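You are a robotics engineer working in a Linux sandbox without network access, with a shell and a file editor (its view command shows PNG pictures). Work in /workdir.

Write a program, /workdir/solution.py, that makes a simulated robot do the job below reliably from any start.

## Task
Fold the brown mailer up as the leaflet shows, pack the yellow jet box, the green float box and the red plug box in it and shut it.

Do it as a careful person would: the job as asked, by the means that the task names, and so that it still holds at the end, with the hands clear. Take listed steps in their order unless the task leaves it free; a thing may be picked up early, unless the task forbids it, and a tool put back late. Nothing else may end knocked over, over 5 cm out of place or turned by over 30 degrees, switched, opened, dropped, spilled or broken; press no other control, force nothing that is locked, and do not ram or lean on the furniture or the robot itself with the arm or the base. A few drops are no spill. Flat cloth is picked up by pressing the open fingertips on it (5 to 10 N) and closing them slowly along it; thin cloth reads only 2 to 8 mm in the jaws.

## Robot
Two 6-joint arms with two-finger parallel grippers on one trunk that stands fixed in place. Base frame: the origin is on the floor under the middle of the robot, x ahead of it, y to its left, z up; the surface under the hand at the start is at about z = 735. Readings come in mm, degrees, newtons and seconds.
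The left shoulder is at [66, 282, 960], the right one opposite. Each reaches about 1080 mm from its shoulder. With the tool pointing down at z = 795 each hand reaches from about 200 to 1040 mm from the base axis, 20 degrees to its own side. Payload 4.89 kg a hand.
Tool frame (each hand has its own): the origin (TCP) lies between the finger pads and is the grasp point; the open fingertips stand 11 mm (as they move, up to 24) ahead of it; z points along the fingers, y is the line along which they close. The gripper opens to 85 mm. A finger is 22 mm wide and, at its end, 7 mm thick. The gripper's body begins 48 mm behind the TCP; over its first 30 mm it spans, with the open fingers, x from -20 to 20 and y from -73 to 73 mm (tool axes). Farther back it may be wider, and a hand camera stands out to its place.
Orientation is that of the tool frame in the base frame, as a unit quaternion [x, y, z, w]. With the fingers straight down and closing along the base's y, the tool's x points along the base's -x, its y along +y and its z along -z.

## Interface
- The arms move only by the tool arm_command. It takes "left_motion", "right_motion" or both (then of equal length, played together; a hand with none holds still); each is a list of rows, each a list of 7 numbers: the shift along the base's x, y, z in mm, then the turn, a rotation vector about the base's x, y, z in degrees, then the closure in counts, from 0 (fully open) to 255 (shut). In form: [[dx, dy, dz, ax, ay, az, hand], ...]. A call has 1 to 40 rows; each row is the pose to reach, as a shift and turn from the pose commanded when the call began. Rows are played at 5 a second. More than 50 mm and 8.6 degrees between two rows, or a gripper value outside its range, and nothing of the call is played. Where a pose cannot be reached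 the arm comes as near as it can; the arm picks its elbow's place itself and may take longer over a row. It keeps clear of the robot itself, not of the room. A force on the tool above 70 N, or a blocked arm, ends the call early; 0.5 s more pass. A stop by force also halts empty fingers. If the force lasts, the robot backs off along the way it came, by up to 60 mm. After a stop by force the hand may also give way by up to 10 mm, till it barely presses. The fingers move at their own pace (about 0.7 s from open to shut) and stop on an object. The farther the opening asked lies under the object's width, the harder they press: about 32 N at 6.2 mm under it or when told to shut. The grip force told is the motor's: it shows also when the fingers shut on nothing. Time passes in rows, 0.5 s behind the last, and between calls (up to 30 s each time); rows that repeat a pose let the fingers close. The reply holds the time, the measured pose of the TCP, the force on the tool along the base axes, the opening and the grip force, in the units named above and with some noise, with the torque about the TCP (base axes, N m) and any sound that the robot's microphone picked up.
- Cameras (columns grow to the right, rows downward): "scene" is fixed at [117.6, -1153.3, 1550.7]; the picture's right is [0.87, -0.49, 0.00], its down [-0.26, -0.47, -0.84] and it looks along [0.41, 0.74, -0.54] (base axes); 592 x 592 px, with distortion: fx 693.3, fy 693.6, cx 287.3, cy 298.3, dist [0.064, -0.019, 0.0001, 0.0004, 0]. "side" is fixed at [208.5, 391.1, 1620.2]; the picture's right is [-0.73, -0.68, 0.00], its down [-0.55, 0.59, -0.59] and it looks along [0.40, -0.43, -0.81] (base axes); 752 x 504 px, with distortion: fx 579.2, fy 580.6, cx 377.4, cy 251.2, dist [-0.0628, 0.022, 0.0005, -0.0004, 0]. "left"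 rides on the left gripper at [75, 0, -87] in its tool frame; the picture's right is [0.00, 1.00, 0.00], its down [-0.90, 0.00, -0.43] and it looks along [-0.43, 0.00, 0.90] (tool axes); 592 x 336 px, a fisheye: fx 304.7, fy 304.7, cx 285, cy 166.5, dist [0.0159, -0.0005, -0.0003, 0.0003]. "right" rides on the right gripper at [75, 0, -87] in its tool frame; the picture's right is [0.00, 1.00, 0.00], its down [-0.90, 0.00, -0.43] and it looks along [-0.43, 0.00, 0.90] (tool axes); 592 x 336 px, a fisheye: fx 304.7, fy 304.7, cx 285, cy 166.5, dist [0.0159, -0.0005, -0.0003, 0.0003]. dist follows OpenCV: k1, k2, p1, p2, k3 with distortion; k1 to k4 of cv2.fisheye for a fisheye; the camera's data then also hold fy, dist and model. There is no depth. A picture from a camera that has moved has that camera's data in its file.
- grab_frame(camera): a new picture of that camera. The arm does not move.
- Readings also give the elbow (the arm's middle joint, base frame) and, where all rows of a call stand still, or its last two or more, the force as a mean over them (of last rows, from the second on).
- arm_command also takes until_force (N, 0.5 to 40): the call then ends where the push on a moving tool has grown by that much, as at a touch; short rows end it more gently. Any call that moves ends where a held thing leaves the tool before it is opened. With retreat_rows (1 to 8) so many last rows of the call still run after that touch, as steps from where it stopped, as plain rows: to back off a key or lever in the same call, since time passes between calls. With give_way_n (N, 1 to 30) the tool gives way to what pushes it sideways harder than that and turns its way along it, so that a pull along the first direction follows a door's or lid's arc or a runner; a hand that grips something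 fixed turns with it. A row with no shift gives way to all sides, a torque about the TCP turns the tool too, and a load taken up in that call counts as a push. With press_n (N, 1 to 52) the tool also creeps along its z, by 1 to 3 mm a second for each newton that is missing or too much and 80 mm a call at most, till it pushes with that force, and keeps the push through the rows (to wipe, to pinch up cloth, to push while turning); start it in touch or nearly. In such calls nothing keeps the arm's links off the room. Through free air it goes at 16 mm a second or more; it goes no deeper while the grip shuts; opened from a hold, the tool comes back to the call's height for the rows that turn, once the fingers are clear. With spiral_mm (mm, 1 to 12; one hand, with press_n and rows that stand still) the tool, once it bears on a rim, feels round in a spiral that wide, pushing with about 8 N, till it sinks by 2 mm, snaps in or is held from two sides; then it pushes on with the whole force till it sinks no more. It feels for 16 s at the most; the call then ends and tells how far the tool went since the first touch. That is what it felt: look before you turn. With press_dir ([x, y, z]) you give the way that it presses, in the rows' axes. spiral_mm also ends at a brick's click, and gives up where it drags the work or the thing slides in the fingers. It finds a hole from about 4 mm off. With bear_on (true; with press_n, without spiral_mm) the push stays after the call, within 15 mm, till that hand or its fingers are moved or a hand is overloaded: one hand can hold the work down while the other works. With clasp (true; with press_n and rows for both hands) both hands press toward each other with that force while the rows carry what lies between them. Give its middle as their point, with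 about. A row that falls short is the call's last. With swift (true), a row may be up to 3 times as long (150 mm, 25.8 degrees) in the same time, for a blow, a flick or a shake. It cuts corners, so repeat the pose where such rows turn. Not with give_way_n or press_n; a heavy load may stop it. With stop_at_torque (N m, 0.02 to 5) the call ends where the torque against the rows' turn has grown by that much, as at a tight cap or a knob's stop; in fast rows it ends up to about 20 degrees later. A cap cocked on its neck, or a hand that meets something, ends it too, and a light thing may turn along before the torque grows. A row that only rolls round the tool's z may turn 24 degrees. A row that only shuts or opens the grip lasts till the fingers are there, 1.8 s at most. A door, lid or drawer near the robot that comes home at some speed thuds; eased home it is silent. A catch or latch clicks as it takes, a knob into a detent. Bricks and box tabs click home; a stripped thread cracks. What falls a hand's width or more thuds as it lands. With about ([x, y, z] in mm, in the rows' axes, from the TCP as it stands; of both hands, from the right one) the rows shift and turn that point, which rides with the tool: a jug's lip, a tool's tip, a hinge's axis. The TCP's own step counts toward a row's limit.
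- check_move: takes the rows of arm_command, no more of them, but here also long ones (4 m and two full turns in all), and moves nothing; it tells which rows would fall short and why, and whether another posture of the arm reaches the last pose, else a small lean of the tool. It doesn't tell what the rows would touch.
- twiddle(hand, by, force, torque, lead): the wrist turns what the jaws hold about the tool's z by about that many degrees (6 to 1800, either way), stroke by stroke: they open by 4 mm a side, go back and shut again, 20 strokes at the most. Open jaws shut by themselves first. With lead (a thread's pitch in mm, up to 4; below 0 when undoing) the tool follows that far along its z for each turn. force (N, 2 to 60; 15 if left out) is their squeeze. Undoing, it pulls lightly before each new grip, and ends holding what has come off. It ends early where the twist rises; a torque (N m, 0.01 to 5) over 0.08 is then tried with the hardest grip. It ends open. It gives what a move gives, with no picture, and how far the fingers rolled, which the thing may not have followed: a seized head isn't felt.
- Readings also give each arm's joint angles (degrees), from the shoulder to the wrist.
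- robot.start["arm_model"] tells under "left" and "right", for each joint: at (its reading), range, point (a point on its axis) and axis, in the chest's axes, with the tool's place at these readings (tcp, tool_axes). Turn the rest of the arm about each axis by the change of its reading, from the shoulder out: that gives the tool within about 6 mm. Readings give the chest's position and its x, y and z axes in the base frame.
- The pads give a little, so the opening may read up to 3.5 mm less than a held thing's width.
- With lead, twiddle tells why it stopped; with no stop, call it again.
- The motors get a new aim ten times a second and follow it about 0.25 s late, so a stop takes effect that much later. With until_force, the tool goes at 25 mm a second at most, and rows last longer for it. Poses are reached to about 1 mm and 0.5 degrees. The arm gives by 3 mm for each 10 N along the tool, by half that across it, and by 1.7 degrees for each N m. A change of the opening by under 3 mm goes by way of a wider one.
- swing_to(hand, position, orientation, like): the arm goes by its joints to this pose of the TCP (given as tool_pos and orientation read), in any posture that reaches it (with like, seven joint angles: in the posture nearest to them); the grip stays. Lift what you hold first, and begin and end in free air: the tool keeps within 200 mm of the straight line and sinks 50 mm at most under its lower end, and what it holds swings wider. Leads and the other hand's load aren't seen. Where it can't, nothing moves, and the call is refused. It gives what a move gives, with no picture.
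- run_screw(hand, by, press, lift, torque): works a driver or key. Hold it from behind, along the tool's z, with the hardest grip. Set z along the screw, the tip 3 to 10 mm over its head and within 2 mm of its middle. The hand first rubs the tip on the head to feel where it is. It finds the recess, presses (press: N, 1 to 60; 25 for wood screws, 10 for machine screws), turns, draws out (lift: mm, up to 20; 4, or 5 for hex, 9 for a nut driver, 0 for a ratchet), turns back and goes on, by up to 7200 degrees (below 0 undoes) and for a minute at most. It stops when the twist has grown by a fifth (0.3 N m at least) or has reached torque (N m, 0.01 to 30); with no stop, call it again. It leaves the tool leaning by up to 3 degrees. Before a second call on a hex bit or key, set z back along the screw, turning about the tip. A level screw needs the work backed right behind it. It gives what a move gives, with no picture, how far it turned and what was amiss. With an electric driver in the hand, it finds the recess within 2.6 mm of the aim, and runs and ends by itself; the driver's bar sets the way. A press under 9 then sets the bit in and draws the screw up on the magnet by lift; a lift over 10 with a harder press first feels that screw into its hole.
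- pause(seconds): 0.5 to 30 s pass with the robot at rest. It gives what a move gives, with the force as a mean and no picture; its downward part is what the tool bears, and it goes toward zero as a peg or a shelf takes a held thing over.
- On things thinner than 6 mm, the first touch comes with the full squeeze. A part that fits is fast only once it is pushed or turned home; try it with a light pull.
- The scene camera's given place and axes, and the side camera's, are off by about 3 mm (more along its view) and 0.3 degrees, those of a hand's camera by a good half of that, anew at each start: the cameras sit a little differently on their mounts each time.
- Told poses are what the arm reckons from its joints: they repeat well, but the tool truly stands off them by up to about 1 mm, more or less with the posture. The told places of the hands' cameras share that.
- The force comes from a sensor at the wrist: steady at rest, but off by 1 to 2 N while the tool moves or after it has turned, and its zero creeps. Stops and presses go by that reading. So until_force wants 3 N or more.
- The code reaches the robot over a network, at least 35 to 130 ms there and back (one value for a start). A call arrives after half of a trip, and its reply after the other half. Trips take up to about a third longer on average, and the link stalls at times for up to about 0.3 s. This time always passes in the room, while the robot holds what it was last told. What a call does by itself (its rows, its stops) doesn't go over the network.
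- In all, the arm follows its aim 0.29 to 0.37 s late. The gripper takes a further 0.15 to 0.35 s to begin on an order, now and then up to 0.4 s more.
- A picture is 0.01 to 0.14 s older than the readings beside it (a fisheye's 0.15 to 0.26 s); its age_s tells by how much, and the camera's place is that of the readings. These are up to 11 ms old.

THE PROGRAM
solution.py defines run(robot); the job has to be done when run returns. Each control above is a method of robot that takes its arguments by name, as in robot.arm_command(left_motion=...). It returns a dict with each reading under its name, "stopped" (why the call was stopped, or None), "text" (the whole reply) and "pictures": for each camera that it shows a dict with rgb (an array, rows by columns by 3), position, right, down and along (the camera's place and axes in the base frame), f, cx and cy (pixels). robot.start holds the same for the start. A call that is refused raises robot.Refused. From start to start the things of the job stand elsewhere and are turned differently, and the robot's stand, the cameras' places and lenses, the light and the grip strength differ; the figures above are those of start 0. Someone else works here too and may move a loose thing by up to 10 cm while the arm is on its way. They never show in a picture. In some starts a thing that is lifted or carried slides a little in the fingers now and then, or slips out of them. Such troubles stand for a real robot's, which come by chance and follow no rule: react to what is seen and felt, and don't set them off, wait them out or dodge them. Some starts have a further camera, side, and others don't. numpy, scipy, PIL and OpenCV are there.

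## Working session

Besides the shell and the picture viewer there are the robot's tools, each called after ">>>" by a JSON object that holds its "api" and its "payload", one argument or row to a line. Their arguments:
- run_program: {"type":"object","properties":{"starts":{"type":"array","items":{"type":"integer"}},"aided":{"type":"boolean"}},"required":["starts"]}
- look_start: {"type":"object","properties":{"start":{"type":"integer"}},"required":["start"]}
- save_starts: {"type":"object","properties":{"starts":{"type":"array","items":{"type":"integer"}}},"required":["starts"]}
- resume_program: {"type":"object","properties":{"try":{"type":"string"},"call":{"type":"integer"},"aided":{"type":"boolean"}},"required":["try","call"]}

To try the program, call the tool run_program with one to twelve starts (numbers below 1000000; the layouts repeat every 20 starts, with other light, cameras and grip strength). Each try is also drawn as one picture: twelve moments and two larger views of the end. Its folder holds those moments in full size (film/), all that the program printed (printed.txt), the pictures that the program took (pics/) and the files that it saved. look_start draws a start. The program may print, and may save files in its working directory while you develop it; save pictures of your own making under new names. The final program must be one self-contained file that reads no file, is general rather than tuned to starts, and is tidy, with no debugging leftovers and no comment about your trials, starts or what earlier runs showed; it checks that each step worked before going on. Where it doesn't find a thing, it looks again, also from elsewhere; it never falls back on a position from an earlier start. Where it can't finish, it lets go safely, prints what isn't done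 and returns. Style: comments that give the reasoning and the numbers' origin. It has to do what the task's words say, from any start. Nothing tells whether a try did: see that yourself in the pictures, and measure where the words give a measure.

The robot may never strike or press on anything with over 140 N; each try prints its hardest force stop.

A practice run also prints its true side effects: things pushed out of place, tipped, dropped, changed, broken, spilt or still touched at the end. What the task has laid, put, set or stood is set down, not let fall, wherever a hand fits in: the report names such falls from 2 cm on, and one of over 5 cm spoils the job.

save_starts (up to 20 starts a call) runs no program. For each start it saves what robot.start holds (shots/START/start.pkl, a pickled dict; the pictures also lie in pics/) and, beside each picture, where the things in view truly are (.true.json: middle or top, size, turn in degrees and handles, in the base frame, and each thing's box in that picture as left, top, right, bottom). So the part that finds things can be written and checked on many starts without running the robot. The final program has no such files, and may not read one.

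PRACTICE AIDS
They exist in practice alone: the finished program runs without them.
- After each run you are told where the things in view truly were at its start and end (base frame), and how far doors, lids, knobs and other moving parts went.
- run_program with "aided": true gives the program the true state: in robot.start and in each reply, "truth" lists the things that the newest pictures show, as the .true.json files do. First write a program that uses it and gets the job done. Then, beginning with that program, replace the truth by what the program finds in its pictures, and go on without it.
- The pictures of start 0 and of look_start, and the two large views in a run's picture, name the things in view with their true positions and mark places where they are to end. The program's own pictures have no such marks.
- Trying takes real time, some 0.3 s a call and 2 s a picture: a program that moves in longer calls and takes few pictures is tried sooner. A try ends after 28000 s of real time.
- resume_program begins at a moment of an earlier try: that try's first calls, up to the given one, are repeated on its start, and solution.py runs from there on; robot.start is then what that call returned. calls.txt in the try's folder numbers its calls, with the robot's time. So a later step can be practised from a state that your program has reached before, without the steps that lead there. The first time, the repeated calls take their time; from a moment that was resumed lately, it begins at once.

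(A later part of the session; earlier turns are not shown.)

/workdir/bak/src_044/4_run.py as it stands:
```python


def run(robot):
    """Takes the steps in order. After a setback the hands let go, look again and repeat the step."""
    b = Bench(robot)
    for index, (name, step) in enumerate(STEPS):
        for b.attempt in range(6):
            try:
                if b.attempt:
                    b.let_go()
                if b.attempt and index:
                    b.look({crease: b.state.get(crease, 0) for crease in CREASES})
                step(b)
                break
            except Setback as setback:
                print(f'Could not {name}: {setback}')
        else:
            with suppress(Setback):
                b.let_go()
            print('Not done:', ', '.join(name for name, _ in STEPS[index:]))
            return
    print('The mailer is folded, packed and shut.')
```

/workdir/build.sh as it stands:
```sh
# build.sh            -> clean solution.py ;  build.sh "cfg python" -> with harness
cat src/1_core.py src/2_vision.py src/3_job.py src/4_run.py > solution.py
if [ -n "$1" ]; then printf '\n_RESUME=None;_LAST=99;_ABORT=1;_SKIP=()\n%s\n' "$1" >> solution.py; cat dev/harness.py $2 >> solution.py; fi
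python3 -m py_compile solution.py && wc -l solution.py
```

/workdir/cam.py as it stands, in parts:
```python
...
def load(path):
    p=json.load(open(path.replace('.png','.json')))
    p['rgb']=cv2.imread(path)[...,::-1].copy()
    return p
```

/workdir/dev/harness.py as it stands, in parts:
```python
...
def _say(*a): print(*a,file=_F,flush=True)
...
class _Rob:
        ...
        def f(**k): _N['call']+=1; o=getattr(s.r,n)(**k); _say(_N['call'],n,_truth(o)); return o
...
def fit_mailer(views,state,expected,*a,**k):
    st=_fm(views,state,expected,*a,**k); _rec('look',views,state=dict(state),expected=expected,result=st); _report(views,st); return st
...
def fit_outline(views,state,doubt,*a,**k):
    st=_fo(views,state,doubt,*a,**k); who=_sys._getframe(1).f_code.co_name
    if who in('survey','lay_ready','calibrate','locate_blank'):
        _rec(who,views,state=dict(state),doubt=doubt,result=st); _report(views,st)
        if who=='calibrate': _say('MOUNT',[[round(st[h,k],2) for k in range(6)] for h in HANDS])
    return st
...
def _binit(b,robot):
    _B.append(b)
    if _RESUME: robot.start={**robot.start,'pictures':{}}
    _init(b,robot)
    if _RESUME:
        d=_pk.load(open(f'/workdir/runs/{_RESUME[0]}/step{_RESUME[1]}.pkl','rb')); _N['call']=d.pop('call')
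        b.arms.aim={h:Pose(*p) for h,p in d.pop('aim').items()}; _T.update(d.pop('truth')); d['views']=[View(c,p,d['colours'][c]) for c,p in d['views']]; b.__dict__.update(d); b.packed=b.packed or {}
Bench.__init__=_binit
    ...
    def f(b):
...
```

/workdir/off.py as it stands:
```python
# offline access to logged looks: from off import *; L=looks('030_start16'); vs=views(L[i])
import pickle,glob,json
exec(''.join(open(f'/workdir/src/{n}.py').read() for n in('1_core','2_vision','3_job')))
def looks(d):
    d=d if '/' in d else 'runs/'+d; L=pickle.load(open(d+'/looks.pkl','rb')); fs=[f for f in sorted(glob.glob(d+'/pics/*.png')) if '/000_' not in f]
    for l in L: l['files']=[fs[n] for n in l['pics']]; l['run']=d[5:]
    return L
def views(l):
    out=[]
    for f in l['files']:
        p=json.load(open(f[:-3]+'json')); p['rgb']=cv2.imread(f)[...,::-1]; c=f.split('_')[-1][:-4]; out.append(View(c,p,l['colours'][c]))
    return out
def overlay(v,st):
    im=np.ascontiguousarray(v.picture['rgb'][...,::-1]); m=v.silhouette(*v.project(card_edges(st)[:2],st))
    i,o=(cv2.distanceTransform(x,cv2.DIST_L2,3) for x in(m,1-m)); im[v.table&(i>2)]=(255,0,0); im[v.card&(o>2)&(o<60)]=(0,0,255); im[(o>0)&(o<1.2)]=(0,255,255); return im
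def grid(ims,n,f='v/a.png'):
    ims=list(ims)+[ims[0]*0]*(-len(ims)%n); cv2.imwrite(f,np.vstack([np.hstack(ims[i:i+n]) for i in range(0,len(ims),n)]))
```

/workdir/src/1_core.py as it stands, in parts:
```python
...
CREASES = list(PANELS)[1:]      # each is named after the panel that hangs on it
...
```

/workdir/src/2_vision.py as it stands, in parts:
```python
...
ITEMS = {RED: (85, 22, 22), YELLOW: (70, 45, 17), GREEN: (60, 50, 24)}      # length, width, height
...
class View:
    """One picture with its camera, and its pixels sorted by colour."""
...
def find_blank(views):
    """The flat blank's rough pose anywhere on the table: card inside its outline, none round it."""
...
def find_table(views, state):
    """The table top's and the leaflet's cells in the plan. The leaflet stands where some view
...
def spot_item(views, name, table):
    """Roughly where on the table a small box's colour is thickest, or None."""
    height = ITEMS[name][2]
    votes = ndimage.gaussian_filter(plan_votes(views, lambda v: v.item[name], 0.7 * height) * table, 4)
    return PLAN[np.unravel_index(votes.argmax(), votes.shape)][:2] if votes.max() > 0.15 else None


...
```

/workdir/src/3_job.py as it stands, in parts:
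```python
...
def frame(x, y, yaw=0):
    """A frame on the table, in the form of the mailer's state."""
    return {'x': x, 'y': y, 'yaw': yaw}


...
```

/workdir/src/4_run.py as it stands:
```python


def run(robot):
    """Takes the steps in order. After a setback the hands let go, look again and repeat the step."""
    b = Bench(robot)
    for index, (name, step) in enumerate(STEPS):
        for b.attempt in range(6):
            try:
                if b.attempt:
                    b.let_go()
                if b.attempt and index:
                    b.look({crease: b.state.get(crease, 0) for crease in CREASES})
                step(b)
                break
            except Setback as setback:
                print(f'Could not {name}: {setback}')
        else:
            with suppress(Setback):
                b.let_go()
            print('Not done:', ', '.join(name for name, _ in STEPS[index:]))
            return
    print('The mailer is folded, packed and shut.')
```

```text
truly, parts that move: brown mailer left inner wall turns from 90 (shut) to 0 (open) degrees: 0 at the start, 0 to 130.6 on the way, 86.9 at the end; brown mailer right inner wall turns from 90 (shut) to 0 (open) degrees: 0 at the start, 0 to 108.7 on the way, 87.2 at the end; brown mailer left wall top turns from 90 (shut) to 0 (open) degrees: 0 at the start, 0 to 93.2 on the way, 92.5 at the end; brown mailer right wall top turns from 90 (shut) to 0 (open) degrees: 0 at the start, -1 to 95.7 on the way, 92.1 at the end; brown mailer left outer wall turns from 90 (shut) to 0 (open) degrees: -0 at the start, -0 to 90.5 on the way, 89.6 at the end; brown mailer right outer wall turns from 90 (shut) to 0 (open) degrees: -0 at the start, -0 to 90.4 on the way, 89.6 at the end; brown mailer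 left back ear turns from 90 (shut) to 0 (open) degrees: 0 at the start, -72.7 to 155.7 on the way, 89.5 at the end; brown mailer right front ear turns from 90 (shut) to 0 (open) degrees: -0 at the start, -72.7 to 158.7 on the way, 89.5 at the end
The mailer is folded, packed and shut.

start 1008: the program ran to its end; ended at 601 s after 281 calls; force stops 0; side effects: none; picture: runs/044_start1008/film.png
truly, at the start (base frame, mm): brown mailer middle [612.0, -107.0, 736.0], turned -86.0 degrees; yellow jet box middle [626.0, 184.0, 743.0], turned -65.0 degrees; brown mailer inside top [616.0, -106.0, 738.0], turned -86.0 degrees; green float box middle [832.0, 306.0, 747.0], turned 103.0 degrees; red plug box middle [571.0, -453.0, 746.0], turned 82.0 degrees; brown mailer left inner wall middle [600.0, 85.0, 736.0], turned to 0.0 degrees (shut 90.0, open 0.0); brown mailer left wall top middle [602.0, 50.0, 736.0], turned to 0.0 degrees (shut 90.0, open 0.0); brown mailer right inner wall middle [625.0, -298.0, 736.0], turned to 0.0 degrees (shut 90.0, open 0.0); brown mailer right wall top middle [623.0, -263.0, 736.0], turned to 0.0 degrees (shut 90.0, open 0.0); brown mailer right front ear middle [535.0, -221.0, 736.0], turned to -0.0 degrees (shut 90.0, open 0.0); brown mailer right outer wall middle [620.0, -227.0, 736.0], turned to -0.0 degrees (shut 90.0, open 0.0); brown mailer left outer wall middle [605.0, 14.0, 736.0], turned to -0.0 degrees (shut 90.0, open 0.0); brown mailer left front ear middle [520.0, -4.0, 736.0], turned to -0.0 degrees (shut 90.0, open 0.0); brown mailer right back ear middle [704.0, -210.0, 736.0], turned to 0.0 degrees (shut 90.0, open 0.0); brown mailer left back ear middle [690.0, 7.0, 736.0], turned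 to 0.0 degrees (shut 90.0, open 0.0); brown mailer front wall middle [526.0, -112.0, 736.0], turned to 0.0 degrees (shut 90.0, open 0.0)
truly, at the end (base frame, mm): brown mailer middle [567.0, -2.0, 736.0], turned -90.0 degrees; yellow jet box middle [569.0, 17.0, 746.0], turned 0.0 degrees; brown mailer inside top [571.0, -2.0, 738.0], turned -90.0 degrees; green float box middle [569.0, 16.0, 767.0], turned 179.0 degrees; red plug box middle [568.0, -33.0, 749.0], turned -1.0 degrees; brown mailer left wall top middle [567.0, 83.0, 801.0], turned to 92.9 degrees (shut 90.0, open 0.0); brown mailer right wall top middle [566.0, -87.0, 801.0], turned to 91.5 degrees (shut 90.0, open 0.0); brown mailer left outer wall middle [567.0, 87.0, 769.0], turned to 89.6 degrees (shut 90.0, open 0.0); brown mailer left lid wing middle [569.0, 75.0, 775.0], turned to 89.4 degrees (shut 90.0, open 0.0); brown mailer right outer wall middle [566.0, -90.0, 769.0], turned to 89.6 degrees (shut 90.0, open 0.0); brown mailer left front ear middle [537.0, 83.0, 768.0], turned to 89.5 degrees (shut 90.0, open 0.0); brown mailer left inner wall middle [567.0, 80.0, 769.0], turned to 86.5 degrees (shut 90.0, open 0.0); brown mailer right lid wing middle [568.0, -78.0, 775.0], turned to 90.9 degrees (shut 90.0, open 0.0); brown mailer right inner wall middle [566.0, -83.0, 769.0], turned to 87.8 degrees (shut 90.0, open 0.0); brown mailer left back ear middle [597.0, 83.0, 767.0], turned to 89.5 degrees (shut 90.0, open 0.0); brown mailer right back ear middle [596.0, -87.0, 767.0], turned to 89.5 degrees (shut 90.0, open 0.0)
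truly, parts that move: brown mailer left inner wall turns from 90 (shut) to 0 (open) degrees: 0 at the start, 0 to 130.4 on the way, 86.5 at the end; brown mailer left wall top turns from 90 (shut) to 0 (open) degrees: 0 at the start, 0 to 93.1 on the way, 92.9 at the end; brown mailer right inner wall turns from 90 (shut) to 0 (open) degrees: 0 at the start, 0 to 130 on the way, 87.8 at the end; brown mailer right wall top turns from 90 (shut) to 0 (open) degrees: 0 at the start, -0.9 to 92.1 on the way, 91.5 at the end; brown mailer right front ear turns from 90 (shut) to 0 (open) degrees: -0 at the start, -72 to 158.4 on the way, 89.5 at the end; brown mailer right outer wall turns from 90 (shut) to 0 (open) degrees: -0 at the start, -0 to 90.5 on the way, 89.6 at the end; brown mailer left outer wall turns from 90 (shut) to 0 (open) degrees: -0 at the start, -0 to 90.4 on the way, 89.6 at the end; brown mailer left front ear turns from 90 (shut) to 0 (open) degrees: -0 at the start, -72 to 158 on the way, 89.5 at the end
The mailer is folded, packed and shut.

start 1010: the program ran to its end; ended at 597 s after 308 calls; force stops 0; side effects: none; picture: runs/044_start1010/film.png
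truly, at the start (base frame, mm): brown mailer middle [555.0, -82.0, 736.0], turned -70.0 degrees; yellow jet box middle [544.0, 219.0, 743.0], turned 162.0 degrees; brown mailer inside top [559.0, -81.0, 738.0], turned -70.0 degrees; green float box middle [644.0, 203.0, 747.0], turned 26.0 degrees; red plug box middle [492.0, -338.0, 746.0], turned 139.0 degrees; brown mailer left inner wall middle [490.0, 99.0, 736.0], turned to 0.0 degrees (shut 90.0, open 0.0); brown mailer left back ear middle [598.0, 49.0, 736.0], turned to 0.0 degrees (shut 90.0, open 0.0); brown mailer left wall top middle [502.0, 66.0, 736.0], turned to 0.0 degrees (shut 90.0, open 0.0); brown mailer left lid wing middle [682.0, 71.0, 736.0], turned to 0.0 degrees (shut 90.0, open 0.0); brown mailer left outer wall middle [514.0, 32.0, 736.0], turned to -0.0 degrees (shut 90.0, open 0.0); brown mailer right front ear middle [512.0, -213.0, 736.0], turned to -0.0 degrees (shut 90.0, open 0.0); brown mailer right wall top middle [608.0, -230.0, 736.0], turned to 0.0 degrees (shut 90.0, open 0.0); brown mailer right inner wall middle [620.0, -263.0, 736.0], turned to 0.0 degrees (shut 90.0, open 0.0); brown mailer right outer wall middle [596.0, -196.0, 736.0], turned to -0.0 degrees (shut 90.0, open 0.0); brown mailer left front ear middle [438.0, -8.0, 736.0], turned to -0.0 degrees (shut 90.0, open 0.0); brown mailer front wall middle [474.0, -111.0, 736.0], turned to 0.0 degrees (shut 90.0, open 0.0)
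truly, at the end (base frame, mm): brown mailer middle [525.0, -14.0, 736.0], turned -87.0 degrees; yellow jet box middle [528.0, 4.0, 746.0], turned -177.0 degrees; brown mailer inside top [529.0, -14.0, 738.0], turned -87.0 degrees; green float box middle [527.0, 4.0, 767.0], turned 2.0 degrees; red plug box middle [529.0, -42.0, 749.0], turned -177.0 degrees; brown mailer left wall top middle [522.0, 71.0, 801.0], turned to 92.8 degrees (shut 90.0, open 0.0); brown mailer right wall top middle [529.0, -99.0, 802.0], turned to 89.4 degrees (shut 90.0, open 0.0); brown mailer left outer wall middle [521.0, 75.0, 769.0], turned to 89.6 degrees (shut 90.0, open 0.0); brown mailer left lid wing middle [524.0, 63.0, 775.0], turned to 90.1 degrees (shut 90.0, open 0.0); brown mailer right outer wall middle [529.0, -102.0, 769.0], turned to 89.6 degrees (shut 90.0, open 0.0); brown mailer right lid wing middle [531.0, -91.0, 775.0], turned to 90.1 degrees (shut 90.0, open 0.0); brown mailer left front ear middle [491.0, 70.0, 768.0], turned to 89.5 degrees (shut 90.0, open 0.0); brown mailer left inner wall middle [522.0, 68.0, 769.0], turned to 86.6 degrees (shut 90.0, open 0.0); brown mailer right inner wall middle [529.0, -95.0, 770.0], turned to 90.0 degrees (shut 90.0, open 0.0); brown mailer right front ear middle [499.0, -100.0, 768.0], turned to 89.5 degrees (shut 90.0, open 0.0); brown mailer left back ear middle [551.0, 73.0, 767.0], turned to 89.5 degrees (shut 90.0, open 0.0)
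truly, parts that move: brown mailer left inner wall turns from 90 (shut) to 0 (open) degrees: 0 at the start, -0.1 to 107.7 on the way, 86.6 at the end; brown mailer left back ear turns from 90 (shut) to 0 (open) degrees: 0 at the start, -72.4 to 153.9 on the way, 89.5 at the end; brown mailer left wall top turns from 90 (shut) to 0 (open) degrees: 0 at the start, 0 to 93.6 on the way, 92.8 at the end; brown mailer left lid wing turns from 90 (shut) to 0 (open) degrees: 0 at the start, 0 to 159.4 on the way, 90.1 at the end; brown mailer left outer wall turns from 90 (shut) to 0 (open) degrees: -0 at the start, -0 to 90.4 on the way, 89.6 at the end; brown mailer right front ear turns from 90 (shut) to 0 (open) degrees: -0 at the start, -73.2 to 158.5 on the way, 89.5 at the end; brown mailer right wall top turns from 90 (shut) to 0 (open) degrees: 0 at the start, -0.9 to 91.5 on the way, 89.4 at the end; brown mailer right inner wall turns from 90 (shut) to 0 (open) degrees: 0 at the start, 0 to 109.5 on the way, 90 at the end
The mailer is folded, packed and shut.

start 1011: the program ran to its end; ended at 627 s after 311 calls; force stops 0; side effects: none; picture: runs/044_start1011/film.png
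truly, at the start (base frame, mm): brown mailer middle [597.0, 108.0, 736.0], turned -62.0 degrees; yellow jet box middle [618.0, 336.0, 743.0], turned -170.0 degrees; brown mailer inside top [601.0, 110.0, 738.0], turned -62.0 degrees; green float box middle [745.0, 469.0, 747.0], turned 38.0 degrees; red plug box middle [660.0, -151.0, 746.0], turned -10.0 degrees; brown mailer right front ear middle [573.0, -28.0, 736.0], turned to -0.0 degrees (shut 90.0, open 0.0); brown mailer right wall top middle [671.0, -30.0, 736.0], turned to 0.0 degrees (shut 90.0, open 0.0); brown mailer right inner wall middle [687.0, -61.0, 736.0], turned to 0.0 degrees (shut 90.0, open 0.0); brown mailer right outer wall middle [654.0, 1.0, 736.0], turned to -0.0 degrees (shut 90.0, open 0.0); brown mailer front wall middle [521.0, 68.0, 736.0], turned to 0.0 degrees (shut 90.0, open 0.0); brown mailer left inner wall middle [507.0, 278.0, 736.0], turned to 0.0 degrees (shut 90.0, open 0.0); brown mailer left wall top middle [523.0, 247.0, 736.0], turned to 0.0 degrees (shut 90.0, open 0.0); brown mailer left back ear middle [621.0, 244.0, 736.0], turned to 0.0 degrees (shut 90.0, open 0.0); brown mailer right back ear middle [723.0, 52.0, 736.0], turned to 0.0 degrees (shut 90.0, open 0.0); brown mailer left outer wall middle [540.0, 215.0, 736.0], turned to -0.0 degrees (shut 90.0, open 0.0); brown mailer left lid wing middle [701.0, 278.0, 736.0], turned to 0.0 degrees (shut 90.0, open 0.0)
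truly, at the end (base frame, mm): brown mailer middle [573.0, 135.0, 736.0], turned -88.0 degrees; yellow jet box middle [575.0, 153.0, 746.0], turned -179.0 degrees; brown mailer inside top [577.0, 135.0, 738.0], turned -88.0 degrees; green float box middle [575.0, 152.0, 767.0], turned 1.0 degrees; red plug box middle [579.0, 106.0, 749.0], turned 1.0 degrees; brown mailer left wall top middle [571.0, 220.0, 801.0], turned to 93.4 degrees (shut 90.0, open 0.0); brown mailer right wall top middle [576.0, 50.0, 801.0], turned to 93.0 degrees (shut 90.0, open 0.0); brown mailer left outer wall middle [571.0, 223.0, 769.0], turned to 89.6 degrees (shut 90.0, open 0.0); brown mailer left lid wing middle [574.0, 211.0, 775.0], turned to 90.9 degrees (shut 90.0, open 0.0); brown mailer right outer wall middle [576.0, 46.0, 769.0], turned to 89.6 degrees (shut 90.0, open 0.0); brown mailer left inner wall middle [571.0, 216.0, 769.0], turned to 85.9 degrees (shut 90.0, open 0.0); brown mailer left front ear middle [541.0, 219.0, 768.0], turned to 89.5 degrees (shut 90.0, open 0.0); brown mailer right lid wing middle [578.0, 59.0, 775.0], turned to 91.4 degrees (shut 90.0, open 0.0); brown mailer right front ear middle [546.0, 49.0, 768.0], turned to 89.5 degrees (shut 90.0, open 0.0); brown mailer left back ear middle [601.0, 221.0, 768.0], turned to 89.5 degrees (shut 90.0, open 0.0); brown mailer right inner wall middle [576.0, 53.0, 769.0], turned to 86.3 degrees (shut 90.0, open 0.0)
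truly, parts that move: brown mailer right front ear turns from 90 (shut) to 0 (open) degrees: -0 at the start, -69.3 to 158.7 on the way, 89.5 at the end; brown mailer right wall top turns from 90 (shut) to 0 (open) degrees: 0 at the start, -0.8 to 96.3 on the way, 93 at the end; brown mailer right inner wall turns from 90 (shut) to 0 (open) degrees: 0 at the start, 0 to 101.1 on the way, 86.3 at the end; brown mailer right outer wall turns from 90 (shut) to 0 (open) degrees: -0 at the start, -0 to 90.4 on the way, 89.6 at the end; brown mailer front wall turns from 90 (shut) to 0 (open) degrees: 0 at the start, 0 to 160.5 on the way, 89.9 at the end; brown mailer left inner wall turns from 90 (shut) to 0 (open) degrees: 0 at the start, 0 to 103.8 on the way, 85.9 at the end; brown mailer left wall top turns from 90 (shut) to 0 (open) degrees: 0 at the start, -0.9 to 96.9 on the way, 93.4 at the end; brown mailer left back ear turns from 90 (shut) to 0 (open) degrees: 0 at the start, -73.1 to 154.2 on the way, 89.5 at the end
The mailer is folded, packed and shut.

start 1012: the program ran to its end; ended at 641 s after 305 calls; force stops 1, the hardest at 70 N; side effects: none; picture: runs/044_start1012/film.png
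truly, at the start (base frame, mm): brown mailer middle [545.0, -15.0, 736.0], turned -69.0 degrees; yellow jet box middle [498.0, 269.0, 743.0], turned 94.0 degrees; brown mailer inside top [548.0, -14.0, 738.0], turned -69.0 degrees; green float box middle [780.0, 346.0, 747.0], turned 125.0 degrees; red plug box middle [582.0, -302.0, 746.0], turned 124.0 degrees; brown mailer right inner wall middle [615.0, -194.0, 736.0], turned to 0.0 degrees (shut 90.0, open 0.0); brown mailer right wall top middle [602.0, -161.0, 736.0], turned to 0.0 degrees (shut 90.0, open 0.0); brown mailer right outer wall middle [589.0, -128.0, 736.0], turned to -0.0 degrees (shut 90.0, open 0.0); brown mailer left inner wall middle [474.0, 164.0, 736.0], turned to 0.0 degrees (shut 90.0, open 0.0); brown mailer right front ear middle [505.0, -147.0, 736.0], turned to -0.0 degrees (shut 90.0, open 0.0); brown mailer right back ear middle [663.0, -85.0, 736.0], turned to 0.0 degrees (shut 90.0, open 0.0); brown mailer left wall top middle [487.0, 131.0, 736.0], turned to 0.0 degrees (shut 90.0, open 0.0); brown mailer left back ear middle [584.0, 117.0, 736.0], turned to 0.0 degrees (shut 90.0, open 0.0); brown mailer left outer wall middle [500.0, 98.0, 736.0], turned to -0.0 degrees (shut 90.0, open 0.0); mailer leaflet middle [796.0, -423.0, 868.0], turned -83.0 degrees; brown mailer left lid wing middle [667.0, 141.0, 736.0], turned to 0.0 degrees (shut 90.0, open 0.0)
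truly, at the end (base frame, mm): brown mailer middle [533.0, 16.0, 736.0], turned -83.0 degrees; yellow jet box middle [533.0, 33.0, 746.0], turned -173.0 degrees; brown mailer inside top [537.0, 16.0, 738.0], turned -83.0 degrees; green float box middle [535.0, 34.0, 767.0], turned -173.0 degrees; red plug box middle [538.0, -11.0, 749.0], turned -173.0 degrees; brown mailer left wall top middle [522.0, 100.0, 801.0], turned to 93.3 degrees (shut 90.0, open 0.0); brown mailer right wall top middle [543.0, -69.0, 801.0], turned to 92.9 degrees (shut 90.0, open 0.0); brown mailer left outer wall middle [521.0, 103.0, 769.0], turned to 89.6 degrees (shut 90.0, open 0.0); brown mailer right outer wall middle [544.0, -72.0, 769.0], turned to 89.6 degrees (shut 90.0, open 0.0); brown mailer left lid wing middle [527.0, 93.0, 775.0], turned to 89.8 degrees (shut 90.0, open 0.0); brown mailer right lid wing middle [546.0, -60.0, 775.0], turned to 91.0 degrees (shut 90.0, open 0.0); brown mailer left front ear middle [492.0, 96.0, 768.0], turned to 89.5 degrees (shut 90.0, open 0.0); brown mailer left inner wall middle [522.0, 96.0, 769.0], turned to 86.0 degrees (shut 90.0, open 0.0); brown mailer right front ear middle [513.0, -73.0, 768.0], turned to 89.5 degrees (shut 90.0, open 0.0); brown mailer right inner wall middle [543.0, -65.0, 769.0], turned to 86.5 degrees (shut 90.0, open 0.0); brown mailer left back ear middle [552.0, 104.0, 768.0], turned to 89.5 degrees (shut 90.0, open 0.0)
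truly, parts that move: brown mailer right inner wall turns from 90 (shut) to 0 (open) degrees: 0 at the start, 0 to 102.2 on the way, 86.5 at the end; brown mailer right wall top turns from 90 (shut) to 0 (open) degrees: 0 at the start, -0.9 to 93 on the way, 92.9 at the end; brown mailer right outer wall turns from 90 (shut) to 0 (open) degrees: -0 at the start, -0 to 90.4 on the way, 89.6 at the end; brown mailer left inner wall turns from 90 (shut) to 0 (open) degrees: 0 at the start, 0 to 103 on the way, 86 at the end; brown mailer right front ear turns from 90 (shut) to 0 (open) degrees: -0 at the start, -76.7 to 159 on the way, 89.5 at the end; brown mailer right back ear turns from 90 (shut) to 0 (open) degrees: 0 at the start, -72.8 to 153 on the way, 89.5 at the end; brown mailer left wall top turns from 90 (shut) to 0 (open) degrees: 0 at the start, -0.8 to 95.1 on the way, 93.3 at the end; brown mailer left back ear turns from 90 (shut) to 0 (open) degrees: 0 at the start, -72.8 to 155 on the way, 89.5 at the end
Could not square the front wall: stopped in row 11 (left hand): the force on the tool passed its limit at 70 N (the readings are from after the stop); the commanded pose is now the measured one
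The mailer is folded, packed and shut.

start 1013: the program ran to its end; ended at 1068 s after 587 calls; force stops 0; side effects: none; picture: runs/044_start1013/film.png
truly, at the start (base frame, mm): brown mailer middle [701.0, 120.0, 736.0], turned -88.0 degrees; yellow jet box middle [756.0, 440.0, 743.0], turned -6.0 degrees; brown mailer inside top [705.0, 120.0, 738.0], turned -88.0 degrees; green float box middle [600.0, 438.0, 747.0], turned 171.0 degrees; red plug box middle [612.0, -331.0, 746.0], turned -159.0 degrees; brown mailer left inner wall middle [696.0, 312.0, 736.0], turned to 0.0 degrees (shut 90.0, open 0.0); brown mailer left wall top middle [697.0, 277.0, 736.0], turned to 0.0 degrees (shut 90.0, open 0.0); brown mailer left front ear middle [613.0, 226.0, 736.0], turned to -0.0 degrees (shut 90.0, open 0.0); brown mailer left outer wall middle [698.0, 241.0, 736.0], turned to -0.0 degrees (shut 90.0, open 0.0); brown mailer right front ear middle [620.0, 9.0, 736.0], turned to -0.0 degrees (shut 90.0, open 0.0); brown mailer right inner wall middle [707.0, -72.0, 736.0], turned to 0.0 degrees (shut 90.0, open 0.0); brown mailer right wall top middle [706.0, -37.0, 736.0], turned to 0.0 degrees (shut 90.0, open 0.0); brown mailer left back ear middle [783.0, 231.0, 736.0], turned to 0.0 degrees (shut 90.0, open 0.0); brown mailer right outer wall middle [705.0, -1.0, 736.0], turned to -0.0 degrees (shut 90.0, open 0.0); brown mailer front wall middle [615.0, 117.0, 736.0], turned to 0.0 degrees (shut 90.0, open 0.0); brown mailer right back ear middle [790.0, 14.0, 736.0], turned to 0.0 degrees (shut 90.0, open 0.0)
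truly, at the end (base frame, mm): brown mailer middle [612.0, 104.0, 736.0], turned -91.0 degrees; yellow jet box middle [614.0, 120.0, 746.0], turned -1.0 degrees; brown mailer inside top [616.0, 104.0, 738.0], turned -91.0 degrees; green float box middle [615.0, 120.0, 767.0], turned 179.0 degrees; red plug box middle [616.0, 76.0, 749.0], turned 179.0 degrees; brown mailer left wall top middle [613.0, 189.0, 801.0], turned to 92.9 degrees (shut 90.0, open 0.0); brown mailer right wall top middle [611.0, 19.0, 801.0], turned to 92.3 degrees (shut 90.0, open 0.0); brown mailer left outer wall middle [613.0, 192.0, 769.0], turned to 89.6 degrees (shut 90.0, open 0.0); brown mailer left lid wing middle [616.0, 181.0, 775.0], turned to 90.4 degrees (shut 90.0, open 0.0); brown mailer right outer wall middle [610.0, 15.0, 769.0], turned to 89.6 degrees (shut 90.0, open 0.0); brown mailer left front ear middle [583.0, 189.0, 768.0], turned to 89.5 degrees (shut 90.0, open 0.0); brown mailer left inner wall middle [613.0, 185.0, 769.0], turned to 86.5 degrees (shut 90.0, open 0.0); brown mailer right lid wing middle [614.0, 27.0, 775.0], turned to 90.7 degrees (shut 90.0, open 0.0); brown mailer left back ear middle [643.0, 189.0, 768.0], turned to 89.5 degrees (shut 90.0, open 0.0); brown mailer right front ear middle [580.0, 19.0, 768.0], turned to 89.5 degrees (shut 90.0, open 0.0); brown mailer right inner wall middle [611.0, 22.0, 769.0], turned to 87.0 degrees (shut 90.0, open 0.0)
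truly, parts that move: brown mailer left inner wall turns from 90 (shut) to 0 (open) degrees: 0 at the start, 0 to 136.4 on the way, 86.5 at the end; brown mailer left wall top turns from 90 (shut) to 0 (open) degrees: 0 at the start, -0.9 to 93.1 on the way, 92.9 at the end; brown mailer left front ear turns from 90 (shut) to 0 (open) degrees: -0 at the start, -71 to 159.4 on the way, 89.5 at the end; brown mailer left outer wall turns from 90 (shut) to 0 (open) degrees: -0 at the start, -0 to 90.5 on the way, 89.6 at the end; brown mailer right front ear turns from 90 (shut) to 0 (open) degrees: -0 at the start, -71 to 158.5 on the way, 89.5 at the end; brown mailer right inner wall turns from 90 (shut) to 0 (open) degrees: 0 at the start, 0 to 129.4 on the way, 87 at the end; brown mailer right wall top turns from 90 (shut) to 0 (open) degrees: 0 at the start, -0.8 to 93 on the way, 92.3 at the end; brown mailer left back ear turns from 90 (shut) to 0 (open) degrees: 0 at the start, -73.4 to 154.7 on the way, 89.5 at the end
Could not pack the red plug box: stopped in row 23 (right hand): the held thing left the tool; the commanded pose is now the measured one
Could not pack the red plug box: the red plug box is still not in the mailer
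Could not pack the red plug box: the red plug box is still not in the mailer
The mailer is folded, packed and shut.

start 1015: the program ran to its end; ended at 575 s after 278 calls; force stops 0; side effects: none; picture: runs/044_start1015/film.png
truly, at the start (base frame, mm): brown mailer middle [600.0, 39.0, 736.0], turned -88.0 degrees; yellow jet box middle [500.0, 207.0, 743.0], turned -21.0 degrees; brown mailer inside top [604.0, 40.0, 738.0], turned -88.0 degrees; green float box middle [718.0, 289.0, 747.0], turned -166.0 degrees; red plug box middle [567.0, -466.0, 746.0], turned -22.0 degrees; brown mailer right inner wall middle [607.0, -152.0, 736.0], turned to 0.0 degrees (shut 90.0, open 0.0); brown mailer right wall top middle [606.0, -117.0, 736.0], turned to 0.0 degrees (shut 90.0, open 0.0); brown mailer left inner wall middle [594.0, 231.0, 736.0], turned to 0.0 degrees (shut 90.0, open 0.0); brown mailer right outer wall middle [605.0, -81.0, 736.0], turned to -0.0 degrees (shut 90.0, open 0.0); brown mailer left wall top middle [595.0, 196.0, 736.0], turned to 0.0 degrees (shut 90.0, open 0.0); brown mailer left outer wall middle [596.0, 160.0, 736.0], turned to -0.0 degrees (shut 90.0, open 0.0); brown mailer right front ear middle [519.0, -72.0, 736.0], turned to -0.0 degrees (shut 90.0, open 0.0); brown mailer left front ear middle [512.0, 145.0, 736.0], turned to -0.0 degrees (shut 90.0, open 0.0); brown mailer right back ear middle [689.0, -66.0, 736.0], turned to 0.0 degrees (shut 90.0, open 0.0); brown mailer left back ear middle [682.0, 151.0, 736.0], turned to 0.0 degrees (shut 90.0, open 0.0); brown mailer right lid wing middle [775.0, -56.0, 736.0], turned to 0.0 degrees (shut 90.0, open 0.0)
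truly, at the end (base frame, mm): brown mailer middle [525.0, -47.0, 736.0], turned -93.0 degrees; yellow jet box middle [528.0, -30.0, 746.0], turned -3.0 degrees; brown mailer inside top [529.0, -47.0, 738.0], turned -93.0 degrees; green float box middle [529.0, -31.0, 767.0], turned 177.0 degrees; red plug box middle [526.0, -80.0, 749.0], turned -5.0 degrees; brown mailer left wall top middle [529.0, 38.0, 801.0], turned to 93.6 degrees (shut 90.0, open 0.0); brown mailer right wall top middle [520.0, -132.0, 802.0], turned to 88.4 degrees (shut 90.0, open 0.0); brown mailer left outer wall middle [530.0, 41.0, 769.0], turned to 89.6 degrees (shut 90.0, open 0.0); brown mailer left lid wing middle [531.0, 30.0, 775.0], turned to 89.3 degrees (shut 90.0, open 0.0); brown mailer right outer wall middle [520.0, -136.0, 769.0], turned to 89.6 degrees (shut 90.0, open 0.0); brown mailer right lid wing middle [522.0, -124.0, 775.0], turned to 90.6 degrees (shut 90.0, open 0.0); brown mailer left front ear middle [499.0, 39.0, 768.0], turned to 89.5 degrees (shut 90.0, open 0.0); brown mailer left inner wall middle [529.0, 34.0, 769.0], turned to 85.7 degrees (shut 90.0, open 0.0); brown mailer right inner wall middle [520.0, -128.0, 770.0], turned to 91.0 degrees (shut 90.0, open 0.0); brown mailer right front ear middle [490.0, -131.0, 768.0], turned to 89.5 degrees (shut 90.0, open 0.0); brown mailer left back ear middle [559.0, 36.0, 767.0], turned to 89.5 degrees (shut 90.0, open 0.0)
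truly, parts that move: brown mailer right inner wall turns from 90 (shut) to 0 (open) degrees: 0 at the start, 0 to 130.1 on the way, 91 at the end; brown mailer right wall top turns from 90 (shut) to 0 (open) degrees: 0 at the start, -1 to 92.7 on the way, 88.4 at the end; brown mailer left inner wall turns from 90 (shut) to 0 (open) degrees: 0 at the start, 0 to 102.8 on the way, 85.7 at the end; brown mailer right outer wall turns from 90 (shut) to 0 (open) degrees: -0 at the start, -0 to 90.4 on the way, 89.6 at the end; brown mailer left wall top turns from 90 (shut) to 0 (open) degrees: 0 at the start, 0 to 95.3 on the way, 93.6 at the end; brown mailer left outer wall turns from 90 (shut) to 0 (open) degrees: -0 at the start, -0 to 90.4 on the way, 89.6 at the end; brown mailer right front ear turns from 90 (shut) to 0 (open) degrees: -0 at the start, -70.4 to 159.2 on the way, 89.5 at the end; brown mailer left front ear turns from 90 (shut) to 0 (open) degrees: -0 at the start, -70.4 to 159.8 on the way, 89.5 at the end
The mailer is folded, packed and shut.

start 1017: the program ran to its end; ended at 570 s after 285 calls; force stops 0; side effects: none; picture: runs/044_start1017/film.png
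truly, at the start (base frame, mm): brown mailer middle [527.0, -133.0, 736.0], turned -97.0 degrees; yellow jet box middle [543.0, 240.0, 743.0], turned -85.0 degrees; brown mailer inside top [531.0, -134.0, 738.0], turned -97.0 degrees; green float box middle [723.0, 81.0, 747.0], turned 163.0 degrees; red plug box middle [619.0, -371.0, 746.0], turned -126.0 degrees; brown mailer left inner wall middle [551.0, 57.0, 736.0], turned to 0.0 degrees (shut 90.0, open 0.0); mailer leaflet middle [817.0, -475.0, 868.0], turned -94.0 degrees; brown mailer left wall top middle [546.0, 22.0, 736.0], turned to 0.0 degrees (shut 90.0, open 0.0); brown mailer right inner wall middle [503.0, -324.0, 736.0], turned to 0.0 degrees (shut 90.0, open 0.0); brown mailer right back ear middle [598.0, -252.0, 736.0], turned to 0.0 degrees (shut 90.0, open 0.0); brown mailer right wall top middle [508.0, -289.0, 736.0], turned to 0.0 degrees (shut 90.0, open 0.0); brown mailer left outer wall middle [542.0, -13.0, 736.0], turned to -0.0 degrees (shut 90.0, open 0.0); brown mailer right lid wing middle [685.0, -255.0, 736.0], turned to 0.0 degrees (shut 90.0, open 0.0); brown mailer right outer wall middle [512.0, -253.0, 736.0], turned to -0.0 degrees (shut 90.0, open 0.0); brown mailer left front ear middle [456.0, -15.0, 736.0], turned to -0.0 degrees (shut 90.0, open 0.0); brown mailer left back ear middle [625.0, -36.0, 736.0], turned to 0.0 degrees (shut 90.0, open 0.0)
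truly, at the end (base frame, mm): brown mailer middle [524.0, -42.0, 736.0], turned -91.0 degrees; yellow jet box middle [528.0, -23.0, 746.0], turned -1.0 degrees; brown mailer inside top [528.0, -42.0, 738.0], turned -91.0 degrees; green float box middle [529.0, -24.0, 767.0], turned 179.0 degrees; red plug box middle [524.0, -70.0, 749.0], turned 179.0 degrees; brown mailer right wall top middle [522.0, -127.0, 801.0], turned to 92.6 degrees (shut 90.0, open 0.0); brown mailer left wall top middle [526.0, 43.0, 801.0], turned to 92.2 degrees (shut 90.0, open 0.0); brown mailer right outer wall middle [522.0, -131.0, 769.0], turned to 89.6 degrees (shut 90.0, open 0.0); brown mailer left outer wall middle [526.0, 46.0, 769.0], turned to 89.6 degrees (shut 90.0, open 0.0); brown mailer left lid wing middle [529.0, 35.0, 775.0], turned to 89.1 degrees (shut 90.0, open 0.0); brown mailer right lid wing middle [525.0, -119.0, 775.0], turned to 91.6 degrees (shut 90.0, open 0.0); brown mailer right front ear middle [492.0, -127.0, 768.0], turned to 89.5 degrees (shut 90.0, open 0.0); brown mailer right inner wall middle [522.0, -124.0, 769.0], turned to 86.7 degrees (shut 90.0, open 0.0); brown mailer left front ear middle [496.0, 43.0, 768.0], turned to 89.5 degrees (shut 90.0, open 0.0); brown mailer left inner wall middle [526.0, 39.0, 769.0], turned to 87.1 degrees (shut 90.0, open 0.0); brown mailer right back ear middle [553.0, -128.0, 768.0], turned to 89.5 degrees (shut 90.0, open 0.0)
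truly, parts that move: brown mailer left inner wall turns from 90 (shut) to 0 (open) degrees: 0 at the start, 0 to 101.9 on the way, 87.1 at the end; brown mailer left wall top turns from 90 (shut) to 0 (open) degrees: 0 at the start, 0 to 96.2 on the way, 92.2 at the end; brown mailer right inner wall turns from 90 (shut) to 0 (open) degrees: 0 at the start, 0 to 133.7 on the way, 86.7 at the end; brown mailer right back ear turns from 90 (shut) to 0 (open) degrees: 0 at the start, -73.3 to 154.7 on the way, 89.5 at the end; brown mailer right wall top turns from 90 (shut) to 0 (open) degrees: 0 at the start, -0.9 to 93 on the way, 92.6 at the end; brown mailer left outer wall turns from 90 (shut) to 0 (open) degrees: -0 at the start, -0 to 90.4 on the way, 89.6 at the end; brown mailer right lid wing turns from 90 (shut) to 0 (open) degrees: 0 at the start, 0 to 162.2 on the way, 91.6 at the end; brown mailer right outer wall turns from 90 (shut) to 0 (open) degrees: -0 at the start, -0 to 90.4 on the way, 89.6 at the end
The mailer is folded, packed and shut.
```

```bash
cd /workdir && cp solution.py bak/solution_044.py
cat > ends.py <<'E'
# ends.py 044 : last two side looks of each try
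import sys,glob,cv2,numpy as np
ims=[]
for d in sorted(glob.glob(f'runs/{sys.argv[1]}_*')):
    im=cv2.imread(d+'/film.png')[600:,640:]; f=sorted(glob.glob(d+'/pics/*_right.png'))[-1]; a=cv2.imread(f)[:220,170:470]
    a=np.ascontiguousarray(a); cv2.putText(a,d.split('start')[1],(4,16),0,.55,(0,255,255),2); ims.append(cv2.resize(a,None,fx=.8,fy=.8))
n=5 if len(ims)<=10 else 6; ims+=[ims[0]*0]*(-len(ims)%n); cv2.imwrite('v/a.png',np.vstack([np.hstack(ims[i:i+n]) for i in range(0,len(ims),n)]))
E
python3 ends.py 044; sed -n 1,3p runs/044_start1013/calls.txt | cut -c1-250
```

```text
1 1.2 s arm_command
2 3.5 s arm_command
3 3.6 s grab_frame
```

View /workdir/v/a.png

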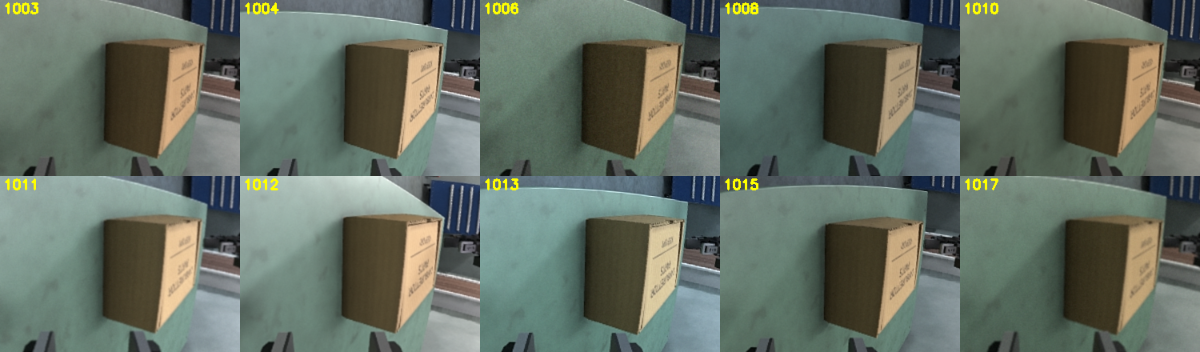

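```bash
cd /workdir && ls runs/044_start1013/pics/*.png | sed 's/.*\///; s/.png//' | tr '\n' ' ' | cut -c380-900; python3 - <<'E'
import glob,cv2,numpy as np
fs=sorted(glob.glob('/workdir/runs/044_start1013/pics/*.png')); cams=[f.split('_')[-1][0] for f in fs]
idx=[i for i in range(4,len(fs)-1) if cams[i-3:i+2]==list('rrrrl')]; print(len(idx))
ims=[cv2.resize(cv2.imread(fs[idx[k]]),None,fx=.66,fy=.66) for k in (0,1,5,12,13,14)]
cv2.imwrite('/workdir/v/a.png',np.vstack([np.hstack(ims[:3]),np.hstack(ims[3:])]))
E
```

```text
221_right 225_right 238_left 239_right 243_right 245_right 247_right 249_right 256_left 257_right 260_right 262_right 264_right 266_right 273_left 274_right 277_right 279_right 281_right 283_right 290_left 291_right 294_right 296_right 298_right 300_right 307_left 308_right 311_right 313_right 315_right 317_right 323_left 324_right 328_right 330_right 332_right 334_right 340_left 341_right 344_right 347_right 349_right 351_right 357_left 358_right 368_left 369_right 372_right 374_right 376_right 378_right 384_left 3
17
```

View /workdir/v/a.png

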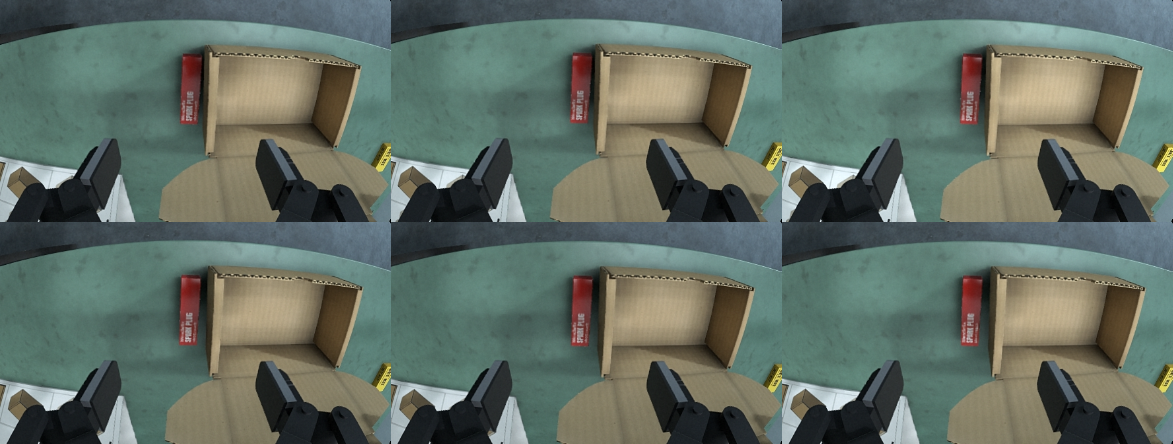

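```bash
cd /workdir && cat > mkresume.py <<'E'
# mkresume.py RUN STEP CALL : rebuild stepN.pkl of a clean run from its pictures (CALL = 2nd picture of the look before)
import sys
from off import *
run,step,call=sys.argv[1],int(sys.argv[2]),int(sys.argv[3]); col={}
fs=[f for f in sorted(glob.glob(f'runs/{run}/pics/*.png')) if '/000_' not in f and int(f.split('/')[-1][:3])<=call]
def V_(f):
    p=json.load(open(f[:-3]+'json')); p['rgb']=cv2.imread(f)[...,::-1]; c=f.split('_')[-1][:-4]; v=View(c,p,col.get(c)); col[c]=v.table_colour; return v
vs=[V_(f) for f in fs]; st=fit_outline(vs[:4],find_blank(vs[:4]),frame(30,30,10)); table,leaf=find_table(vs[:4],st); spots={n:spot_item(vs[:4],n,table) for n in ITEMS}
i=[i for i in range(len(vs)-5) if all(abs(vs[i+k].picture['right'][0])>.9 for k in range(4)) and [v.camera[0] for v in vs[i:i+6]]==list('lrlrlr')][-1]
mounts={(h,k):1.5 if k<3 else .2 for h in HANDS for k in range(6)}
st=fit_outline(vs[i:i+6],fit_outline(vs[i-2:i],find_blank(vs[i-2:i]),frame(30,30,10)),{**frame(10,10,3),'front':2,**mounts})
d=pickle.load(open(f'runs/043_start40/step{step}.pkl','rb'))
if step>1: st=fit_mailer(vs[-2:],{**st,**{c:d['state'][c] for c in CREASES}},{})
print({k:round(float(v),1) for k,v in st.items() if k not in CREASES})
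d.update(colours=col,state=st,table=table,leaflet=leaf,spots=spots,views=[(v.camera,v.picture) for v in vs[-2:]],call=call,aim={},truth={})
pickle.dump(d,open(f'runs/{run}/step{step}.pkl','wb'))
E
sed -i "s/b.arms.aim={h:Pose(\*p) for h,p in d.pop('aim').items()}/b.arms.aim.update({h:Pose(*p) for h,p in d.pop('aim').items()})/" dev/harness.py
python3 mkresume.py 044_start1013 9 239; cat > dev/once.py <<'E'
_dc=draw_clear
def draw_clear(b,hand,u,v):
    _say('DRAW',u,v); _dc(b,hand,u,v); _N['d']=_N.get('d',0)+1
    if _N['d']>=_DRAWS: raise SystemExit(0)
E
sh build.sh "_RESUME=('044_start1013',9);_DRAWS=2;_LAST=9" dev/once.py
```

```text
{'x': 610.6, 'y': 102.5, 'yaw': 0.0, ('left', 0): 1.2, ('left', 1): 0.0, ('left', 2): 2.5, ('left', 3): -0.1, ('left', 4): -0.1, ('left', 5): 0.2, ('right', 0): -0.3, ('right', 1): -0.7, ('right', 2): 3.5, ('right', 3): -0.1, ('right', 4): -0.1, ('right', 5): 0.1}
1368 solution.py
```

>>> {"api": "resume_program", "payload": {
  "try": "044_start1013",
  "call": 239,
  "aided": true
}}

```text
start 1013: the program ran to its end; ended at 519 s after 29 calls; force stops 0; side effects: none; picture: runs/045_start1013/film.png
truly, at the start (base frame, mm): brown mailer middle [701.0, 120.0, 736.0], turned -88.0 degrees; yellow jet box middle [756.0, 440.0, 743.0], turned -6.0 degrees; brown mailer inside top [705.0, 120.0, 738.0], turned -88.0 degrees; green float box middle [600.0, 438.0, 747.0], turned 171.0 degrees; red plug box middle [612.0, -331.0, 746.0], turned -159.0 degrees; brown mailer left inner wall middle [696.0, 312.0, 736.0], turned to 0.0 degrees (shut 90.0, open 0.0); brown mailer left wall top middle [697.0, 277.0, 736.0], turned to 0.0 degrees (shut 90.0, open 0.0); brown mailer left front ear middle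 [613.0, 226.0, 736.0], turned to -0.0 degrees (shut 90.0, open 0.0); brown mailer left outer wall middle [698.0, 241.0, 736.0], turned to -0.0 degrees (shut 90.0, open 0.0); brown mailer right front ear middle [620.0, 9.0, 736.0], turned to -0.0 degrees (shut 90.0, open 0.0); brown mailer right inner wall middle [707.0, -72.0, 736.0], turned to 0.0 degrees (shut 90.0, open 0.0); brown mailer right wall top middle [706.0, -37.0, 736.0], turned to 0.0 degrees (shut 90.0, open 0.0); brown mailer left back ear middle [783.0, 231.0, 736.0], turned to 0.0 degrees (shut 90.0, open 0.0); brown mailer right outer wall middle [705.0, -1.0, 736.0], turned to -0.0 degrees (shut 90.0, open 0.0); brown mailer front wall middle [615.0, 117.0, 736.0], turned to 0.0 degrees (shut 90.0, open 0.0); brown mailer right back ear middle [790.0, 14.0, 736.0], turned to 0.0 degrees (shut 90.0, open 0.0)
truly, at the end (base frame, mm): brown mailer middle [610.0, 103.0, 736.0], turned -90.0 degrees; yellow jet box middle [756.0, 440.0, 743.0], turned -6.0 degrees; brown mailer inside top [614.0, 103.0, 738.0], turned -90.0 degrees; green float box middle [600.0, 475.0, 747.0], turned -180.0 degrees; red plug box middle [609.0, -5.0, 746.0], turned 177.0 degrees; brown mailer right lid wing middle [673.0, 2.0, 854.0], turned to 0.1 degrees (shut 90.0, open 0.0); brown mailer right wall top middle [610.0, 18.0, 801.0], turned to 92.5 degrees (shut 90.0, open 0.0); brown mailer right outer wall middle [610.0, 15.0, 769.0], turned to 89.6 degrees (shut 90.0, open 0.0); brown mailer right front ear middle [580.0, 18.0, 768.0], turned to 89.5 degrees (shut 90.0, open 0.0); brown mailer right inner wall middle [610.0, 22.0, 769.0], turned to 86.9 degrees (shut 90.0, open 0.0); brown mailer right back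 ear middle [643.0, 18.0, 769.0], turned to 89.4 degrees (shut 90.0, open 0.0); brown mailer left lid wing middle [672.0, 204.0, 854.0], turned to 0.2 degrees (shut 90.0, open 0.0); brown mailer lid middle [673.0, 103.0, 854.0], turned to 0.7 degrees (shut 90.0, open 0.0); brown mailer tuck flap middle [673.0, 103.0, 934.0], turned to 11.6 degrees (shut 90.0, open 0.0); brown mailer front wall middle [556.0, 103.0, 769.0], turned to 89.9 degrees (shut 90.0, open 0.0); brown mailer back wall middle [666.0, 103.0, 769.0], turned to 85.3 degrees (shut 90.0, open 0.0)
truly, parts that move: brown mailer left inner wall turns from 90 (shut) to 0 (open) degrees: 0 at the start, 0 to 136.4 on the way, 86.3 at the end; brown mailer left wall top turns from 90 (shut) to 0 (open) degrees: 0 at the start, -0.9 to 93.1 on the way, 93.1 at the end; brown mailer left front ear turns from 90 (shut) to 0 (open) degrees: -0 at the start, -71 to 159.4 on the way, 89.5 at the end; brown mailer left outer wall turns from 90 (shut) to 0 (open) degrees: -0 at the start, -0 to 90.5 on the way, 89.6 at the end; brown mailer right front ear turns from 90 (shut) to 0 (open) degrees: -0 at the start, -71 to 158.5 on the way, 89.5 at the end; brown mailer right inner wall turns from 90 (shut) to 0 (open) degrees: 0 at the start, 0 to 129.4 on the way, 86.9 at the end; brown mailer right wall top turns from 90 (shut) to 0 (open) degrees: 0 at the start, -0.8 to 93 on the way, 92.5 at the end; brown mailer left back ear turns from 90 (shut) to 0 (open) degrees: 0 at the start, -73.4 to 154.7 on the way, 89.4 at the end
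```

```bash
cd /workdir && grep "DRAW\|draw_clear\| pic " $(ls -d runs/* | tail -1)/log.txt | sed 's/STOP:.\{31\}\(.\{16\}\).\{23\}/STOP:\1/' | cut -c1-230
```

```text
DRAW -10.625549507041121 -107.45266215591995
249 draw_clear+5 t=482 |r[-11,-103,113] e[-0.4,0.2,-0.2] F[1,0,-1] o0.0 
250 draw_clear+6 t=487 |l[-10,260,185] e[0.3,0.2,0.2] F[1,1,0] o85.1 |r[-11,-103,25] e[-0.0,0.4,13.9] F[1,0,1] o0.0 STOP: the force on th Li=86 Lt=93
251 draw_clear+8 t=491 |r[-11,-178,23] e[-0.6,0.5,0.1] F[0,0,0] o0.0 
252 draw_clear+9 t=492 |r[-11,-179,113] e[-0.6,0.0,0.3] F[-1,0,0] o0.0 
DRAW -15.870691925751062 -107.49045075727949
265 draw_clear+5 t=508 |r[-17,-104,113] e[-1.3,-0.6,0.2] F[-1,0,0] o0.0 
266 draw_clear+6 t=513 |l[-10,260,185] e[-0.4,0.5,0.2] F[1,1,0] o85.1 |r[-17,-104,25] e[-0.6,-0.2,13.8] F[0,1,0] o0.0 STOP: the force on th 
267 draw_clear+8 t=517 |r[-17,-180,23] e[-0.2,-0.3,0.1] F[0,0,1] o0.0 
268 draw_clear+9 t=519 |r[-17,-180,113] e[-0.0,-0.2,0.0] F[0,0,0] o0.0 
```

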